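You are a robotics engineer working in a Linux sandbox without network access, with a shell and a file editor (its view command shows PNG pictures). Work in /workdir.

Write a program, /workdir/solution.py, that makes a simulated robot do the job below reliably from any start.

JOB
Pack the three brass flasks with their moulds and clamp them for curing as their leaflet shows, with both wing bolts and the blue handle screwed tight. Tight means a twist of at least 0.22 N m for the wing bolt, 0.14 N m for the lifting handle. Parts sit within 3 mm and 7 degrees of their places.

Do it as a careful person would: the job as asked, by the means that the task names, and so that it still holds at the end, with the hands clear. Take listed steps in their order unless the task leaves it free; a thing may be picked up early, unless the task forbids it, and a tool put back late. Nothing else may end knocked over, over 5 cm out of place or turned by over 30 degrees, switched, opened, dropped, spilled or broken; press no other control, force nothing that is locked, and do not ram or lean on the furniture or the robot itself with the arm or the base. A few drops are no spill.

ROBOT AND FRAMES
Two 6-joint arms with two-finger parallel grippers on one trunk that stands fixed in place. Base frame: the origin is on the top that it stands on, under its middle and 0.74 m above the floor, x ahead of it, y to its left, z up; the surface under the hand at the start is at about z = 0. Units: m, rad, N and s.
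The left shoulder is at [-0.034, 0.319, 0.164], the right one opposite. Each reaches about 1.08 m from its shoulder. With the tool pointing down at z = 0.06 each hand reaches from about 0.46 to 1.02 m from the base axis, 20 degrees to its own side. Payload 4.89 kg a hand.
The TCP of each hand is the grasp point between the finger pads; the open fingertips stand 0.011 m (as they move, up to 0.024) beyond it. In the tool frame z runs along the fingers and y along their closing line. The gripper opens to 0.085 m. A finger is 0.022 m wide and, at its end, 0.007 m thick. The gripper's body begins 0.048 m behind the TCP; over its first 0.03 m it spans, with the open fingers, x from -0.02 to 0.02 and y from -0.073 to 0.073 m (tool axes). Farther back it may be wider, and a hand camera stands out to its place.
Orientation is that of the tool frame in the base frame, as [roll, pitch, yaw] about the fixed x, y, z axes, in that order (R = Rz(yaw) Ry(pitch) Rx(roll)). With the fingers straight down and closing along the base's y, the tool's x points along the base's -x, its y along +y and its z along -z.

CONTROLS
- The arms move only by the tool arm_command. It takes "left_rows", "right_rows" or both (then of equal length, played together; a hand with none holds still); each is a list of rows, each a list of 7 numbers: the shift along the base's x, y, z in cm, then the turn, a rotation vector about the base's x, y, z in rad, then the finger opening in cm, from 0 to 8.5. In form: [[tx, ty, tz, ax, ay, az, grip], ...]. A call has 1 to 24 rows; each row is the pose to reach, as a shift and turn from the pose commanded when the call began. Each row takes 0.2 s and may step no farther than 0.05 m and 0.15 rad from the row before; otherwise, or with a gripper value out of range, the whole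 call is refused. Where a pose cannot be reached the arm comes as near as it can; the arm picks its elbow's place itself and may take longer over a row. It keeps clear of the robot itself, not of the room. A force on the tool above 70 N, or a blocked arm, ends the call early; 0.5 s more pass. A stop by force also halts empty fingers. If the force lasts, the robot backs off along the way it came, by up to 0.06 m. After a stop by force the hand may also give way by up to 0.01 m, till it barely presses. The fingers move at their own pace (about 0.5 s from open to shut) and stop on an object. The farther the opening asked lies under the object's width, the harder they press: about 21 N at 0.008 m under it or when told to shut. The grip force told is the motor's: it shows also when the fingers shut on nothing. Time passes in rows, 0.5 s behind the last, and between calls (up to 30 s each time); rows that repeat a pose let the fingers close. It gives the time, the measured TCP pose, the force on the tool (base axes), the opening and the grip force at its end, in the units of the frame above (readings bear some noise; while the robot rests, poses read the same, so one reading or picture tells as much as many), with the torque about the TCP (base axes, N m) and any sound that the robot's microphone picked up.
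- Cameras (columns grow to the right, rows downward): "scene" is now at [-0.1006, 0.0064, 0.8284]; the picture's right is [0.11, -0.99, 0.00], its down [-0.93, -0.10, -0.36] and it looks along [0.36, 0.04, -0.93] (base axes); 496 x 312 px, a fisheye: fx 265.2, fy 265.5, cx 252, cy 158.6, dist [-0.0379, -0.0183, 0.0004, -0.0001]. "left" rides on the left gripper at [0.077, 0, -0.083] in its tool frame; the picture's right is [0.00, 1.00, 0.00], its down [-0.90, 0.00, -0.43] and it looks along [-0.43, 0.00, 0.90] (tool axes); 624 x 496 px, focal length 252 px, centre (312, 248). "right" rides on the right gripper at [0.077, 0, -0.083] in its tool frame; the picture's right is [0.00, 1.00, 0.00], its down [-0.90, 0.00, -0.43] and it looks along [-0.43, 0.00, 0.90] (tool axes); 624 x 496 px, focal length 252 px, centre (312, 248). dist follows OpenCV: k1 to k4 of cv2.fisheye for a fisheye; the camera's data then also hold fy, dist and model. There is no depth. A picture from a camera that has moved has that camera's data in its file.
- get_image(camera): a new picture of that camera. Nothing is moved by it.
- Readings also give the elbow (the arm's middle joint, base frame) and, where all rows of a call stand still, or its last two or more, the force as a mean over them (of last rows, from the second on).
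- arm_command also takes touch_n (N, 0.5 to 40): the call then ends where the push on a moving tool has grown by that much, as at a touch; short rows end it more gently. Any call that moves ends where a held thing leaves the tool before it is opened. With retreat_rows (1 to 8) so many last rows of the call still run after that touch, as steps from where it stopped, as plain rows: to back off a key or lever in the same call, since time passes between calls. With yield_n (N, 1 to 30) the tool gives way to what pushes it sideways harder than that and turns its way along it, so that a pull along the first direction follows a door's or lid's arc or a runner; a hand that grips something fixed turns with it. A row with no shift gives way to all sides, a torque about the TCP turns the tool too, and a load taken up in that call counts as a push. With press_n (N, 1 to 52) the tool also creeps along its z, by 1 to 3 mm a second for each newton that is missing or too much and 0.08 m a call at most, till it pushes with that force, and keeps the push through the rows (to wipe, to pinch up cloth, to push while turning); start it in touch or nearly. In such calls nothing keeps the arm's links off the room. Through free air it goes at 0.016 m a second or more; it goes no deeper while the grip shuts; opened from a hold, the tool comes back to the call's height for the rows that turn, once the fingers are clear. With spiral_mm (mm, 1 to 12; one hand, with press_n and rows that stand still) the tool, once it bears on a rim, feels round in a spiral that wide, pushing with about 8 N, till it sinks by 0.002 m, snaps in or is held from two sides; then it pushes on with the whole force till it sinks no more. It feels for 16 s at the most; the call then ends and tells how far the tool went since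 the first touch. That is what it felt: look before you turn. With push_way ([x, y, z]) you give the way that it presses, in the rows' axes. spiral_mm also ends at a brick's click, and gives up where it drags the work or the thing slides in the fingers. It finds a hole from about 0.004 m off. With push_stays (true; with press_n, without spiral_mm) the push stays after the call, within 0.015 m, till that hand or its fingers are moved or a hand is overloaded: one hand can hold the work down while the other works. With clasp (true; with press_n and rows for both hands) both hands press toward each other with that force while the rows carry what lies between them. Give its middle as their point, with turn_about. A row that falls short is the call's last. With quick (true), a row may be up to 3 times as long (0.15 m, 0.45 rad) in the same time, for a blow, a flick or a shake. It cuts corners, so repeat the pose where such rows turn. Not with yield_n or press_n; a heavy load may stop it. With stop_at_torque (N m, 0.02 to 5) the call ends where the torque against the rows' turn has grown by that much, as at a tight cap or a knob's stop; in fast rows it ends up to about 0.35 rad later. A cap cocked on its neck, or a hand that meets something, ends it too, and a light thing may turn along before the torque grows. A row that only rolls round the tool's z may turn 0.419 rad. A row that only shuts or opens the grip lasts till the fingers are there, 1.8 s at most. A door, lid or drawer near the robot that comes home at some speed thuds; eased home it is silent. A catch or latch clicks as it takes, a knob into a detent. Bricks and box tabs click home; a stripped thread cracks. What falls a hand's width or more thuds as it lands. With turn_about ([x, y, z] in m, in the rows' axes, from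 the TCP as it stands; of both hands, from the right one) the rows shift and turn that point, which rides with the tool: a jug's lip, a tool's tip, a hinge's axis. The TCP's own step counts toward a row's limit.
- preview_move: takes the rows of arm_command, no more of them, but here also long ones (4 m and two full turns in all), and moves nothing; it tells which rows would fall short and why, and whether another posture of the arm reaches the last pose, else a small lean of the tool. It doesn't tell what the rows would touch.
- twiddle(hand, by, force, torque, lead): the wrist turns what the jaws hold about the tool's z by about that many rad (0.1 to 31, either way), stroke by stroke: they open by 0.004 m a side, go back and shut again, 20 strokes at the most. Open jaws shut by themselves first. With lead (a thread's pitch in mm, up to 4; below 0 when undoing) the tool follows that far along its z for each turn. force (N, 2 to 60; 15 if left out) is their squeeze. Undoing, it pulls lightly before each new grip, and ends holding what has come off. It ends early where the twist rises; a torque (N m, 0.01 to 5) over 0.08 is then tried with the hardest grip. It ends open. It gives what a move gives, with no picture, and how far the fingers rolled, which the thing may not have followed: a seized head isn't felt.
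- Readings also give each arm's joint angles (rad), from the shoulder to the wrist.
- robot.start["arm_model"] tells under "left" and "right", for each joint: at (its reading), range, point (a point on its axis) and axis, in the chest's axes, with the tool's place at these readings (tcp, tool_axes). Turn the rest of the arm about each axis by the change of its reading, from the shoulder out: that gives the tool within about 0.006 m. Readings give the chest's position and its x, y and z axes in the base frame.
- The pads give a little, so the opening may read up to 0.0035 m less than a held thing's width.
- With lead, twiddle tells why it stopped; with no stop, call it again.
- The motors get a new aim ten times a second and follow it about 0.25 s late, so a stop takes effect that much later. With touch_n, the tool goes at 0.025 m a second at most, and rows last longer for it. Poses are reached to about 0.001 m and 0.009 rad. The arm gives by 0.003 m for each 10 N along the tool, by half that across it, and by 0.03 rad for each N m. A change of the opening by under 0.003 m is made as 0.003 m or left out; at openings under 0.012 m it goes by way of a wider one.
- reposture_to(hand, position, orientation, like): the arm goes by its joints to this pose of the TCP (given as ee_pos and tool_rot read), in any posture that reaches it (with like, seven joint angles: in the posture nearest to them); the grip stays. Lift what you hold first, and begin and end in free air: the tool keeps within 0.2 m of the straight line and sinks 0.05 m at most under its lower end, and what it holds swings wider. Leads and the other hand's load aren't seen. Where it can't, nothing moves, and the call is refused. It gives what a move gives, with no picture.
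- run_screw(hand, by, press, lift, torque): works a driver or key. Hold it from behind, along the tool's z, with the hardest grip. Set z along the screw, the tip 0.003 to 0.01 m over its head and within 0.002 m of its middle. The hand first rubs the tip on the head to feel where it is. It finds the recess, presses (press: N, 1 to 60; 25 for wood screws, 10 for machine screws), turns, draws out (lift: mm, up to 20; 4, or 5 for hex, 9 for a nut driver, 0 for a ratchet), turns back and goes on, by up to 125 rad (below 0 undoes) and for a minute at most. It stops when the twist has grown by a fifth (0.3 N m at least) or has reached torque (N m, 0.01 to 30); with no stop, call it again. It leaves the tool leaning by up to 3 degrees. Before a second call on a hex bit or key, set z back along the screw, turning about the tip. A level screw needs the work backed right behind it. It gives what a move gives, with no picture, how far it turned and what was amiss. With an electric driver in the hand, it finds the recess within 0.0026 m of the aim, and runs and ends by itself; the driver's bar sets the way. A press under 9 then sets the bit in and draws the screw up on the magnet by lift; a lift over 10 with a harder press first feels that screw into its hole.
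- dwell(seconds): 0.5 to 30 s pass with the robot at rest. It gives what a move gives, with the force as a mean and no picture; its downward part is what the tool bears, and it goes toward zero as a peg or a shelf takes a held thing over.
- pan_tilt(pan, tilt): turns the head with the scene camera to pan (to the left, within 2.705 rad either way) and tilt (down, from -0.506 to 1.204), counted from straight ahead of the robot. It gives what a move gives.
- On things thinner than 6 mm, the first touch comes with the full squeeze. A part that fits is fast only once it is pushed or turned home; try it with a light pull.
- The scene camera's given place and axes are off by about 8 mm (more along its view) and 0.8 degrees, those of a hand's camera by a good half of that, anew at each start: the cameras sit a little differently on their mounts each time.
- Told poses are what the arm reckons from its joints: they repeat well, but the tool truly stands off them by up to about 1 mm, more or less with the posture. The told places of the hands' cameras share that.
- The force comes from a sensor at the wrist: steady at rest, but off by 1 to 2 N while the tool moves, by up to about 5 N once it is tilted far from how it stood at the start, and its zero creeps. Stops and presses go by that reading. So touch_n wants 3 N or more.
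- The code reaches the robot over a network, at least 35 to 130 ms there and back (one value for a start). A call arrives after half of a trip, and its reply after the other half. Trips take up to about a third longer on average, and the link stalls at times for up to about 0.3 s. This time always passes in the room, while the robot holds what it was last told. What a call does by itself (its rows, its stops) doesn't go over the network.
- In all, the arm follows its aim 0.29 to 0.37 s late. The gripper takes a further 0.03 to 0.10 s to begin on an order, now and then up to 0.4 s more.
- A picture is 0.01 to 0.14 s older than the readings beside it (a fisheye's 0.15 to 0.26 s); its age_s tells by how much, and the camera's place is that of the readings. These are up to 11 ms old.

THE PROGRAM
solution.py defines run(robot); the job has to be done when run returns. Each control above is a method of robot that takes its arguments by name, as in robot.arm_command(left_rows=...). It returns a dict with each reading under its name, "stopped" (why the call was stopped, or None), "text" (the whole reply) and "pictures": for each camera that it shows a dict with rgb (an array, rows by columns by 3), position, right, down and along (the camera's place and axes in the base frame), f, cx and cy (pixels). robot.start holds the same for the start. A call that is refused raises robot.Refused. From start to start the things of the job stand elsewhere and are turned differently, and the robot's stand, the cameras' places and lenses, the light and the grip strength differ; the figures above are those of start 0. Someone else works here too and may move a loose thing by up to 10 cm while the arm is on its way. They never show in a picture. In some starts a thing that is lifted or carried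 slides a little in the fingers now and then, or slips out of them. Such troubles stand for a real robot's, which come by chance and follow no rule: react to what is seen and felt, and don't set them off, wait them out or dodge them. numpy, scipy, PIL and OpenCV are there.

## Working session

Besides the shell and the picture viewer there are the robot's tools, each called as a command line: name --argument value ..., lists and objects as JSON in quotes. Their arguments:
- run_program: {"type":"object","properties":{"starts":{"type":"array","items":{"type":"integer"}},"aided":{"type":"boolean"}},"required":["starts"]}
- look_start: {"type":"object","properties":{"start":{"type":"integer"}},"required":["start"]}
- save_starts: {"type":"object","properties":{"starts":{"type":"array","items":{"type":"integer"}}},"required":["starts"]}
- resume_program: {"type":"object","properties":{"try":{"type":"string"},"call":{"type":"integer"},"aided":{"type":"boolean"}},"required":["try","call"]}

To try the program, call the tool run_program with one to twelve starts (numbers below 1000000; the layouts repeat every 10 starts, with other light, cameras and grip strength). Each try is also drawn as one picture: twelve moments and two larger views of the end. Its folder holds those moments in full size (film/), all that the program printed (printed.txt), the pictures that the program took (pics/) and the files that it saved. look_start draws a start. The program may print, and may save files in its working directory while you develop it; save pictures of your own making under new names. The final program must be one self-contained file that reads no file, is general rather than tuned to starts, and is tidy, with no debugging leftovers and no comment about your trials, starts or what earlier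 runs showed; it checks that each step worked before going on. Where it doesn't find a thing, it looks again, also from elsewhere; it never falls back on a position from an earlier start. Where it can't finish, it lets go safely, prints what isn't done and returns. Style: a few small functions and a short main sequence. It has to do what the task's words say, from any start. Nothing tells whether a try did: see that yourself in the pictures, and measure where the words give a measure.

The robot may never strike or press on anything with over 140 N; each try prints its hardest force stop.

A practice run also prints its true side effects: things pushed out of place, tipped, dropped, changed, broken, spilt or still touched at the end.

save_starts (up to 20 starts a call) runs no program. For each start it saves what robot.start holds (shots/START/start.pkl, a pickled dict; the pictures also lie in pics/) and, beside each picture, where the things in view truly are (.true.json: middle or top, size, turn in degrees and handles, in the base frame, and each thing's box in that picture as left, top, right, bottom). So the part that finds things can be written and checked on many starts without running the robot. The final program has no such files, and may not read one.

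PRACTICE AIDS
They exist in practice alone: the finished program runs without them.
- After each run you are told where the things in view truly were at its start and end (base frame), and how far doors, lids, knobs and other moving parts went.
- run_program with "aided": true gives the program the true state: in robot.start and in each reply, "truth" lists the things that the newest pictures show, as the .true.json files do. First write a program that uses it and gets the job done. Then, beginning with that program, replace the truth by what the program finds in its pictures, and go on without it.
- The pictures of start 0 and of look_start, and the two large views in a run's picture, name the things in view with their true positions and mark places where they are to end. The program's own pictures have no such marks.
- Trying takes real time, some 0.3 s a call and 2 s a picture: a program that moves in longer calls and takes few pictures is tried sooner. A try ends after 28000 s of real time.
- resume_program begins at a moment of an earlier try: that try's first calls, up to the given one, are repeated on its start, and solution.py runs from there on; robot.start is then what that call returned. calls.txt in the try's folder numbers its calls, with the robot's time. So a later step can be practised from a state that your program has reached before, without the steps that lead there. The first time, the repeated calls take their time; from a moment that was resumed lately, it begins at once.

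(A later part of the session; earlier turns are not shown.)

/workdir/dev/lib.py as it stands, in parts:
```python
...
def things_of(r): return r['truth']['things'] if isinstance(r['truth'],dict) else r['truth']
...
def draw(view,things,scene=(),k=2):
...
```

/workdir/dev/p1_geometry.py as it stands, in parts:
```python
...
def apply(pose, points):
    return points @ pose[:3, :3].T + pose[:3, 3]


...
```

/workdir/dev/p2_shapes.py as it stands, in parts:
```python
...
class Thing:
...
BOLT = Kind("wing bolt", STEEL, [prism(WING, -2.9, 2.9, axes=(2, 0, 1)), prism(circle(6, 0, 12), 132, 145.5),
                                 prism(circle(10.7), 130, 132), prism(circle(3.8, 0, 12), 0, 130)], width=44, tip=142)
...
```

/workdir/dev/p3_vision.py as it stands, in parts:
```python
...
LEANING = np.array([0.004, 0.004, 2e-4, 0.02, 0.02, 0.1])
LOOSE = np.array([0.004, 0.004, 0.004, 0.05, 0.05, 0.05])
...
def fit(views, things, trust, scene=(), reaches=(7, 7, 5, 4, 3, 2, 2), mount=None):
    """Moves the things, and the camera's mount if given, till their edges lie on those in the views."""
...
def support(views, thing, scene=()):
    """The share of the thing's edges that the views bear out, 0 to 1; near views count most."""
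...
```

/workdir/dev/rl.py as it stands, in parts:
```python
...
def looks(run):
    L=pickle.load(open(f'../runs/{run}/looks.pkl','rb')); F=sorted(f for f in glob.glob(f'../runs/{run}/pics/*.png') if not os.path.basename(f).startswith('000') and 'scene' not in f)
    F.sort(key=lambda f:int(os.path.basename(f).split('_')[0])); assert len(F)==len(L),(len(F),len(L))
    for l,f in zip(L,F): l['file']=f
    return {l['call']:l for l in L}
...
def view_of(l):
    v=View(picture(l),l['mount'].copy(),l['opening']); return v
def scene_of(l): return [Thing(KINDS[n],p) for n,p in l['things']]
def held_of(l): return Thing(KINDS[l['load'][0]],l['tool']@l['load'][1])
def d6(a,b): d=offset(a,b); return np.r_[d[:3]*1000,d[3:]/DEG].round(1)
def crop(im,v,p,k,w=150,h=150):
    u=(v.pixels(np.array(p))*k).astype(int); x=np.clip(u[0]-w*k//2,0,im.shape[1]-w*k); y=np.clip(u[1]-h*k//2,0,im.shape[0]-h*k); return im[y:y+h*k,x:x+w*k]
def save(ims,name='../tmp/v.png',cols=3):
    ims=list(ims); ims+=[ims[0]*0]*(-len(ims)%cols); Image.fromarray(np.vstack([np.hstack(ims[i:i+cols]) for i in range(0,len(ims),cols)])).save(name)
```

```bash
cd /workdir; cut -c1-330 runs/021_start8/log.txt
```

```text
 426    0.0 == wing bolt pressure plate -82 -60
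 429  667.6 refit wing bolt s 0.77 moved [1.  1.3 0.5] err [0.7 2.7 0.1] yaw -0.5 tilt 1
 433  674.3 take wing bolt left cost 0.4 tilt -0 aside 0 w 0.0441 g 26.1
 435  678.4     line {} False foot [313.6 -97.8 190.2] miss [-0.22, -0.03, 0.06, -0.11, 0.03, -0.12] F [-0.7 -0.5 -0.4]
 436  679.3     line {} False foot [313.7 -97.9 189.8] miss [-0.12, -0.13, -0.34, -0.11, 0.03, -0.12] F [-0.2 -0.1  0.3]
 437  680.2     line {} False foot [313.9 -96.9 190. ] miss [0.14, 0.91, -0.14, 0.28, -0.09, 0.22] F [-0.3 -0.1  0.1]
 442  691.1 refit base 0.3 s 0.55 moved [-0.8 -2.5 -2.2] 
 442  691.1 refit pressure plate 0.3 s 0.65 moved [-0.6  0.6 -1.4] 
 442  691.1 refit base 0.3 s 0.56 moved [1.2 1.2 0.7] 
 442  691.1 refit pressure plate 0.3 s 0.55 moved [ 0.1  0.1 -0.5] 
 442  691.1 sight_bolt left s 0.71/0.70 change [ 0.5 -4.2  2.3 -1.6 -0.1  0.1] miss [-0.2 -0.2  0.   0.   0.   0. ] foot-seat [ -3.   -2.7 134.2] lean [-0.2  1.3] other [ 456.3 -101.9  357.4] err [-0.   1.5  1.4] yaw -0.2 tilt 1
 443  693.4     line {} False foot [317.4 -99.4 190.6] miss [0.18, -0.88, 0.42, -0.12, -0.02, 0.08] F [-0.7  0.1  0.3]
 444  694.4     line {} False foot [317.3 -98.8 190.3] miss [0.15, -0.21, 0.12, -0.23, -0.01, 0.08] F [-0.6  0.2  0.2]
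 445  695.3     line {} False foot [317.5 -98.2 189.8] miss [0.34, 0.41, -0.37, 0.27, -0.18, -0.44] F [-0.7  0.3  0.2]
 448  696.6 refit base 0.3 s 0.56 moved [-0.9 -1.6  0.4] 
 448  696.6 refit pressure plate 0.3 s 0.65 moved [-0.4  0.  -0.5] 
 448  696.6 refit base 0.3 s 0.57 moved [1.  1.6 0.4] 
 448  696.6 refit pressure plate 0.3 s 0.56 moved [ 0.3  0.  -0.3] 
 448  696.6 sight_bolt left s 0.62/0.70 change [-0.   0.4  0.4  0.2  0.  -0. ] miss [ 0.1 -0.1  0.2  0.   0.   0. ] foot-seat [  0.5   0.5 132.3] lean [-0.2 -0.4] other [ 459.3 -113.   356.4] err [0.3 1.5 2.5] yaw -0.4 tilt 1
 453  710.3     line {} False foot [317.8 -98.5 188.8] miss [0.66, -0.06, 0.66, -0.08, 0.01, 0.04] F [-0.8 -0.2  0.2]
 454  711.2     line {} False foot [316.2 -99.  187.4] miss [-0.94, -0.56, -0.74, -0.08, 0.01, 0.04] F [-0.5 -0.1  0.3]
 455  712.1     line {} False foot [317.4 -98.5 188.2] miss [0.26, -0.06, 0.06, -0.08, 0.01, 0.04] F [-0.4  0.3 -0.2]
 456  717.6     line {'touch_n': 5} False foot [316.8 -98.3  70.7] miss [-0.32, 0.21, 0.56, -0.09, -0.11, 0.04] F [ 0.  -0.7  0.5]
 457  718.7     line {} False foot [313.6 -99.   68.6] miss [-0.75, 0.24, 0.46, 0.18, 0.33, 0.05] F [ 0.2  0.3 -0.2]
 458  719.6     line {} False foot [314.8 -99.1  67.7] miss [0.43, 0.2, -0.44, 0.02, -0.13, 0.04] F [-0.6  0.6  0.2]
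 459  720.6     line {} False foot [314.5 -99.5  68.3] miss [0.13, -0.2, 0.16, 0.02, -0.13, 0.04] F [-0.6  0.7  0.2]
 460  722.0     line {'touch_n': 5} True foot [314.6 -98.7  60.5] miss [0.23, 0.6, 7.36, 0.02, -0.13, 0.04] F [-0.6  0.6  1.9]
 461  722.9     line {} False foot [314.6 -99.   68.5] miss [0.13, 0.26, -0.14, 0.01, -0.05, 0.02] F [-0.2  0.2 -0.2]
 462  723.8     line {} False foot [317.  -99.3  67.9] miss [-0.35, -0.0, -0.24, -0.01, 0.11, 0.05] F [-2.  -1.   0.5]
 463  724.8     line {} False foot [317.6 -99.3  67.8] miss [0.17, -0.03, -0.34, -0.02, 0.0, 0.04] F [-1.7 -0.8  0.7]
 464  725.7     line {} False foot [317.6 -99.1  68.4] miss [0.24, 0.12, 0.26, 0.03, -0.06, 0.04] F [-1.  -0.3 -0.1]
 465  727.1     line {'touch_n': 5} True foot [315.3 -98.6  60.7] miss [-2.07, 0.62, 7.56, 0.14, -0.13, 0.04] F [-5.9  2.4  1.5]
 466  728.0     line {} False foot [317. -99.  68.] miss [-0.13, 0.04, -0.86, -0.12, 0.06, 0.02] F [-1.3 -0.9 -0.5]
 467  729.0     line {} False foot [316.7 -97.2  68.5] miss [0.85, -0.49, 0.36, -0.15, -0.17, 0.04] F [ 0.3 -1.8  0.1]
 468  729.9     line {} False foot [315.4 -96.   68.2] miss [-0.45, 0.67, 0.06, 0.26, -0.03, -0.47] F [ 0.5 -1.5  0.3]
 469  730.8     line {} False foot [314.9 -96.9  67.5] miss [-1.0, -0.19, -0.64, -0.12, 0.24, 0.05] F [-0.3  0.  -0.4]
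 470  732.1     line {'touch_n': 5} True foot [314.1 -99.   61.5] miss [-1.82, -2.32, 8.36, -0.34, 0.32, -0.06] F [-4.2 -3.6 -0.8]
 471  733.0     line {} False foot [315.1 -96.7  70.9] miss [0.07, 0.55, 0.34, -0.1, 0.06, 0.04] F [ 0.  -1.  -0.6]
 472  734.0     line {} False foot [313.9 -96.2  68.8] miss [1.03, 0.43, 0.66, 0.14, -0.13, 0.04] F [ 0.8 -0.9  0.7]
 473  734.9     line {} False foot [313.5 -96.3  67.7] miss [0.62, 0.31, -0.44, 0.13, -0.2, 0.04] F [ 1.  -1.4  1. ]
 474  735.9     line {} False foot [311.6 -96.7  68.2] miss [-1.35, -0.04, 0.06, -0.1, 0.47, 0.05] F [0.  0.1 0.1]
 475  737.2     line {'touch_n': 5} True foot [313.5 -96.3  60. ] miss [0.56, 0.36, 6.86, 0.04, 0.11, 0.05] F [ 3.4  1.9 -0.5]
 478  740.3 refit base 0.3 s 0.50 moved [-1.2  2.5  1.8] 
 478  740.3 refit pressure plate 0.3 s 0.54 moved [-0.2  0.5  0.4] 
 478  740.3 refit wing bolt 0.4 s 0.64 moved [-0.3  0.8  0.9] err [ 1.1 -1.7  0.3] yaw -1.1 tilt 0
 478  740.3 install  wing bolt pressure plate -82 -60 FAILED the wing bolt lies askew
 493  762.8 recognise 6 views, missing []
 493  762.8 install wing bolt pressure plate -82 -60 on carrier [ 2.6 59.1  0.7] on base [ 1.6 60.6 -2.1]
 493  762.8 == wing bolt pressure plate -82 60
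 495  770.2 refit wing bolt s 0.74 moved [ 0.2 -0.1  0.5] err [1.1 0.9 0.1] yaw -0.1 tilt 1
 499  776.9 take wing bolt left cost 2.6 tilt 24 aside 0 w 0.0441 g 27.5
 501  781.0     line {} False foot [ 306.7 -215.8  190. ] miss [-0.68, 0.2, -0.15, 0.11, 0.09, 0.13] F [-0.8  0.2  0.8]
 502  782.0     line {} False foot [ 307.6 -216.1  189.5] miss [0.22, -0.1, -0.65, 0.11, 0.09, 0.13] F [-0.8 -0.2  0.4]
 503  782.9     line {} False foot [ 308.2 -215.5  190.8] miss [0.8, 0.49, 0.66, -0.03, -0.33, -0.43] F [-0.6 -0.4  0.6]
 508  793.1 refit base 0.3 s 0.54 moved [ 0.  -0.5 -0.4] 
 508  793.1 refit pressure plate 0.3 s 0.64 moved [-0.6 -0.3  0.1] 
 508  793.1 refit base 0.3 s 0.59 moved [0.  1.9 1.1] 
 508  793.1 refit pressure plate 0.3 s 0.62 moved [ 0.3  0.  -0.5] 
 508  793.1 sight_bolt left s 0.66/0.74 change [-2.  -0.  -0.1 -0.2  0.7  0. ] miss [-0.  -0.4 -0.2  0.   0.   0. ] foot-seat [ -1.3  -1.1 132.4] lean [0.4 0.3] other [ 407.2 -222.5  387.8] err [-0.2  1.4 -0.3] yaw -0.5 tilt 1
 509  795.5     line {} False foot [ 306.3 -216.4  190. ] miss [-1.28, -1.52, -0.18, -0.39, 0.42, 0.17] F [-1.  -0.2  0.7]
 510  796.5     line {} False foot [ 308.2 -215.5  189.7] miss [0.66, -0.65, -0.51, -0.02, -0.28, 0.19] F [-0.8 -0.1  0.5]
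 511  797.4     line {} False foot [ 307.5 -213.8  190. ] miss [-0.1, 1.09, -0.13, 0.23, 0.18, -0.19] F [-0.8 -0.2  0.4]
 514  798.8 refit base 0.3 s 0.56 moved [ 0.2 -1.7 -0.9] 
 514  798.8 refit pressure plate 0.3 s 0.64 moved [-0.5 -0.2  0.2] 
 514  798.8 refit base 0.3 s 0.59 moved [0.2 2.  0.7] 
 514  798.8 refit pressure plate 0.3 s 0.61 moved [ 0.2  0.1 -0.2] 
 514  798.8 sight_bolt left s 0.62/0.71 change [-0.1  0.  -0.  -0.   0.   0. ] miss [-0.1  0.3  0.5  0.   0.   0. ] foot-seat [ -0.    1.2 132.4] lean [ 0.2 -0.2] other [ 406.8 -219.9  388. ] err [ 0.6  2.3 -0.4] yaw 0.1 tilt 0
 518  810.9     line {} False foot [ 307.6 -214.   189.7] miss [0.32, 0.65, 1.51, -0.05, -0.23, -0.02] F [-0.9 -0.1  0.6]
 519  811.9     line {} False foot [ 308.1 -215.6  187.4] miss [0.82, -0.95, -0.79, -0.05, -0.23, -0.02] F [-0.7  0.   0.3]
 520  812.8     line {} False foot [ 306.2 -213.3  188.1] miss [-1.11, 1.4, -0.11, 0.21, 0.23, 0.06] F [-0.5  0.   0.7]
 521  818.3     line {'touch_n': 5} False foot [ 306.7 -214.9   70.9] miss [-0.63, -0.23, 0.7, 0.09, 0.24, -0.05] F [-0.8  0.5  0.6]
 522  819.2     line {} False foot [ 312.  -216.    68.3] miss [-0.48, -0.16, 0.1, 0.08, 0.13, -0.0] F [-2.4  0.9  0.9]
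 523  820.2     line {} False foot [ 312.1 -216.    68.3] miss [-0.38, -0.16, 0.1, 0.08, 0.13, -0.0] F [-2.5  0.9  0.7]
 524  821.1     line {} False foot [ 312.4 -216.9   67.7] miss [-0.09, -1.01, -0.45, -0.55, 0.06, -0.02] F [-2.   0.1  0.1]
 525  822.5     line {'touch_n': 5} True foot [ 312.2 -216.2   58.4] miss [-0.26, -0.35, 5.21, -0.15, -0.01, 0.01] F [-1.1 -0.2  1.8]
 528  825.2 refit base 0.3 s 0.55 moved [ 1.1 -0.7  2.2] 
 528  825.2 refit pressure plate 0.3 s 0.59 moved [0.2 0.  0. ] 
 528  825.2 refit wing bolt 0.4 s 0.60 moved [-0.4 -0.5 -0.6] err [0.1 0.8 0.2] yaw -0.6 tilt 0
 528  825.2 install wing bolt pressure plate -82 60 on carrier [  0.3 -59.9 177.1] on base [ -1.4 -58.9 173.9]
 528  825.2 == wing bolt 0.14
 530  829.5 refit base 0.3 s 0.47 moved [-0.2 -0.6 -0.7] 
 530  829.5 refit pressure plate 0.3 s 0.61 moved [0.4 0.1 0.6] 
 540  845.0 stroke left wing bolt 1.52 0.14 idle 2/1 0.12:6/3 0.52:6/3 0.52:5/3 0.36:4/3 at [312.5 -96.9 223.7] F [2.6 3.9 2.6] w 44.1 g 30
 551  859.5 stroke left wing bolt 3.14 0.14 idle 3/1 0.12:7/1 0.52:8/1 0.48:7/1 0.52:9/1 0.44:7/1 0.52:7/1 0.52:6/1 0.02:5/1 at [313.5 -96.6 222.5] F [6.1 0.1 1. ] w 44.1 g 30
 561  872.8 stroke left wing bolt 3.14 0.14 idle 2/0 0.12:5/2 0.56:6/2 0.52:7/1 0.48:6/1 0.52:4/1 0.60:5/1 0.34:3/1 at [313.  -96.8 221.7] F [6.2 2.9 0.9] w 44.1 g 30
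 572  887.3 stroke left wing bolt 3.14 0.14 idle 1/3 0.12:5/1 0.52:7/1 0.44:4/2 0.56:7/2 0.44:5/1 0.52:6/1 0.48:6/1 0.06:6/1 at [313.5 -96.9 221.5] F [6.3 0.5 0.7] w 44.1 g 30
 581  899.6 stroke left wing bolt 3.14 0.14 idle 6/2 0.12:9/2 0.56:6/2 0.68:7/1 0.64:5/2 0.72:5/1 0.42:6/0 at [313.2 -96.9 221. ] F [6.2 3.2 0.5] w 44.1 g 30
 591  912.9 stroke left wing bolt 3.14 0.14 idle 2/3 0.12:8/1 0.44:5/1 0.56:5/1 0.56:6/1 0.52:5/1 0.56:4/1 0.38:5/1 at [313.1 -97.  220.5] F [6.6 4.  0.9] w 44.1 g 30
 601  925.9 stroke left wing bolt 3.14 0.14 idle 2/2 0.12:7/1 0.48:5/1 0.56:7/1 0.48:6/1 0.52:7/1 0.48:5/1 0.50:6/1 at [313.2 -96.8 219.9] F [ 6.1 -0.1  0.8] w 44.1 g 29
 612  939.6 stroke left wing bolt 3.14 0.14 idle 2/3 0.12:5/4 0.56:8/4 0.44:7/4 0.48:5/4 0.56:9/3 0.40:5/3 0.56:5/2 0.02:5/3 at [313.4 -96.9 219.3] F [5.7 0.7 2.8] w 44.1 g 30
 621  951.7 stroke left wing bolt 3.14 0.14 idle 4/3 0.12:5/1 0.64:6/1 0.60:6/2 0.60:6/1 0.60:6/1 0.58:6/1 at [313.2 -96.9 218.1] F [3.6 1.4 0.8] w 44.1 g 30
 631  964.4 stroke left wing bolt 3.14 0.14 idle 4/3 0.12:7/1 0.56:5/1 0.64:8/1 0.52:9/1 0.48:8/1 0.52:10/1 0.30:7/1 at [313.1 -97.  217.8] F [3.7 2.5 0.9] w 44.1 g 30
 641  977.0 stroke left wing bolt 3.14 0.14 idle 3/4 0.12:6/1 0.56:7/1 0.52:8/0 0.48:8/1 0.48:4/1 0.64:4/1 0.34:8/1 at [313.2 -97.  217.2] F [ 5.8 -0.1  1. ] w 44.1 g 30
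 651  989.9 stroke left wing bolt 3.14 0.14 idle 3/2 0.12:5/1 0.60:6/1 0.56:5/1 0.60:4/2 0.64:5/1 0.60:8/0 0.02:5/1 at [313.1 -97.1 216.5] F [3.1 2.4 0.8] w 44.1 g 30
 661 1002.3 stroke left wing bolt 3.14 0.14 idle 2/4 0.12:6/1 0.52:7/1 0.48:7/2 0.48:9/1 0.40:12/1 0.28:16/1 0.12:19/1 at [312.7 -96.6 216.4] F [3.3 2.1 0.9] w 44.1 g 29
 664 1004.8 tighten wing bolt 0.14 low@26:-91 fla@31:-90 upp@39:-91 fla@51:-90 low@69:-91 upp@82:-91 fla@94:-92 low@112:-93 upp@125:-93 win@128:-48 win@135:-3 fla@137:-92 pre@151:-90 cla@168:-79 cla@169:-106 lif@177:-97
 664 1004.8 == wing bolt 0.32
 666 1009.4 refit base 0.3 s 0.44 moved [-0.6  0.4  0.2] 
 666 1009.4 refit pressure plate 0.3 s 0.54 moved [ 0.4 -0.   0.6] 
 675 1023.5 stroke left wing bolt 2.04 0.32 idle 3/3 0.12:4/3 1.36:8/3 0.56:5/3 at [ 312.3 -216.7  222.4] F [-7.2  0.6  3.4] w 44.1 g 26
 682 1034.8 stroke left wing bolt 3.14 0.32 idle 2/2 0.12:7/0 1.20:4/1 1.32:6/4 0.50:8/4 at [ 312.4 -215.8  222. ] F [-7.8  7.   4.4] w 44.1 g 27
 689 1046.0 stroke left wing bolt 3.14 0.32 idle 2/1 0.12:8/1 1.16:5/1 1.28:6/4 0.58:4/3 at [ 312.1 -215.6  221.4] F [-7.3  6.   3.3] w 44.1 g 26
 696 1057.4 stroke left wing bolt 3.14 0.32 idle 2/2 0.12:6/1 1.24:6/3 1.24:5/4 0.54:4/4 at [ 311.9 -216.1  220.5] F [-7.5  5.2  3.5] w 44.1 g 26
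 703 1067.7 stroke left wing bolt 3.14 0.32 idle 2/1 0.12:7/0 1.20:8/1 1.16:5/4 0.66:4/4 at [ 312.1 -215.9  220.1] F [-7.3  5.5  3.8] w 44.1 g 30
 710 1079.2 stroke left wing bolt 3.14 0.32 idle 3/0 0.12:6/0 1.28:7/1 1.24:6/4 0.50:2/4 at [ 312.6 -216.1  219.5] F [-8.3  3.1  3.8] w 44.1 g 26
 717 1089.5 stroke left wing bolt 3.14 0.32 idle 2/2 0.12:5/0 1.28:7/3 1.20:4/3 0.54:5/4 at [ 312.2 -216.4  218.7] F [-7.2  4.7  3.7] w 44.1 g 30
 724 1100.0 stroke left wing bolt 3.14 0.32 idle 2/1 0.12:7/2 1.20:7/3 1.20:5/4 0.62:5/4 at [ 312.5 -216.2  218.4] F [-7.5  3.3  4. ] w 44.1 g 30
 731 1110.5 stroke left wing bolt 3.14 0.32 idle 2/2 0.12:8/2 1.16:8/3 1.16:7/4 0.70:5/3 at [ 312.9 -216.3  217.8] F [-7.9  2.5  2.7] w 44.1 g 30
 738 1120.5 stroke left wing bolt 3.14 0.32 idle 4/2 0.12:6/2 1.32:4/3 1.40:6/4 0.30:6/4 at [ 312.3 -216.4  217.4] F [-6.9  3.9  3.6] w 44.1 g 29
 745 1130.9 stroke left wing bolt 3.14 0.32 idle 2/2 0.12:9/0 1.12:4/0 1.32:5/2 0.58:6/1 at [ 312.3 -216.3  216.2] F [-6.7  0.3  1.2] w 44.1 g 29
 752 1141.0 stroke left wing bolt 3.14 0.32 idle 2/4 0.12:7/0 1.20:5/1 1.28:8/1 0.54:8/2 at [ 312.8 -216.5  215.7] F [-6.6  3.4  1.5] w 44.1 g 30
 759 1150.5 stroke left wing bolt 3.14 0.32 idle 0/2 0.12:9/0 1.04:20/0 0.60:29/1 0.24:33/1 at [ 313.2 -217.6  215.5] F [-6.3 -0.6  1.4] w 44.1 g 30
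 762 1152.9 tighten wing bolt 0.32 low@26:-90 fla@31:-90 upp@39:-90 fla@51:-90 low@69:-91 upp@82:-91 fla@94:-91 low@112:-92 upp@125:-92 win@128:-47 win@128:-52 fla@137:-91 pre@151:-89 cla@168:-79 cla@168:-105 lif@177:-97
 762 1152.9 == wing bolt 0.32
 764 1158.4 refit base 0.3 s 0.52 moved [ 0.2 -0.8 -0.1] 
 764 1158.4 refit pressure plate 0.3 s 0.61 moved [ 0.2 -0.   0.4] 
 772 1172.6 stroke left wing bolt 0.766 0.32 idle 2/2 0.12:28/1 0.36:39/0 at [311.3 -97.4 216.7] F [-0.8  1.1  0.2] w 44.1 g 29
 775 1175.1 tighten wing bolt 0.32 low@26:-90 fla@31:-90 upp@39:-90 fla@51:-90 low@69:-91 upp@82:-91 fla@94:-91 low@112:-92 upp@125:-92 win@128:-74 win@128:-52 fla@137:-91 pre@151:-90 cla@168:-79 cla@168:-105 lif@177:-97
 777 1182.3 end
```

```bash
cd /workdir/dev; cat > t21.py <<'EOF'
from rl import *
L=looks('021_start8'); print([(c,l['side'][0]) for c,l in L.items()])
ims=[]
for cs,co in ((447,448),(513,514)):
    vs,vo=view_of(L[cs]),view_of(L[co]); h=held_of(L[co]); sc=scene_of(L[co])
    print(things_of(dict(truth=L[co]['truth']))[0].keys(), [t for t in L[co]['truth'] if 'bolt' in t['name']])
    for v in (vs,vo):
        t=Thing(BOLT,h.pose); fit([v],[t],LEANING,sc); t2=Thing(BOLT,h.pose); fit([v],[t2],LOOSE,sc); print(d6(h.pose,t.pose),support([v],t,sc),d6(h.pose,t2.pose),support([v],t2,sc))
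        ims.append(crop(draw(v,[t],sc,k=4),v,apply(t.pose,np.array([0,0,.1])),4,130,230))
save(ims,cols=4)
EOF
python3 t21.py
```

```text
[(429, 'l'), (441, 'r'), (442, 'l'), (447, 'r'), (448, 'l'), (478, 'l'), (483, 'l'), (485, 'l'), (487, 'l'), (489, 'l'), (491, 'l'), (493, 'l'), (495, 'l'), (507, 'r'), (508, 'l'), (513, 'r'), (514, 'l'), (528, 'l'), (530, 'l'), (664, 'l'), (666, 'l'), (762, 'l'), (764, 'l'), (775, 'l')]
dict_keys(['name', 'centre', 'size', 'yaw', 'tilt', 'foot_top_z']) [{'name': 'wing bolt', 'centre': [0.317, -0.1, 0.265], 'size': [0.044, 0.023, 0.154], 'yaw': -5.0, 'tilt': 1, 'foot_top_z': [0.188, 0.342]}, {'name': 'wing bolt', 'centre': [0.476, -0.42, 0.081], 'size': [0.044, 0.023, 0.154], 'yaw': -10.0, 'tilt': 1, 'foot_top_z': [0.003, 0.159]}]
[ 0.1 -1.5  0.1 -0.1 -1.2 -0.7] 0.6344574729542724 [ 3.8 -1.8  0.9 -0.2 -2.6 -0.4] 0.6326279089469141
[-0.2 -1.1 -0.1  0.2  0.  -0.3] 0.7011678805462751 [-0.1 -0.6 -2.4 -0.3  0.  -0.1] 0.7245678801426547
dict_keys(['name', 'centre', 'size', 'yaw', 'tilt', 'foot_top_z']) [{'name': 'wing bolt', 'centre': [0.313, -0.097, 0.135], 'size': [0.044, 0.023, 0.154], 'yaw': -3.0, 'tilt': 0, 'foot_top_z': [0.058, 0.212]}, {'name': 'wing bolt', 'centre': [0.307, -0.216, 0.268], 'size': [0.044, 0.023, 0.154], 'yaw': -3.0, 'tilt': 0, 'foot_top_z': [0.19, 0.345]}]
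[-0.8 -2.1 -0.  -0.1  0.3  4.6] 0.5872979762096919 [-0.7 -2.2  0.3 -0.2  0.6  3.4] 0.5868459961093969
[-0.1 -0.8  0.   0.3  0.1 -0.5] 0.7078351852126489 [-0.1 -0.7  0.2  0.2  0.1 -0.5] 0.7109220353414564
```

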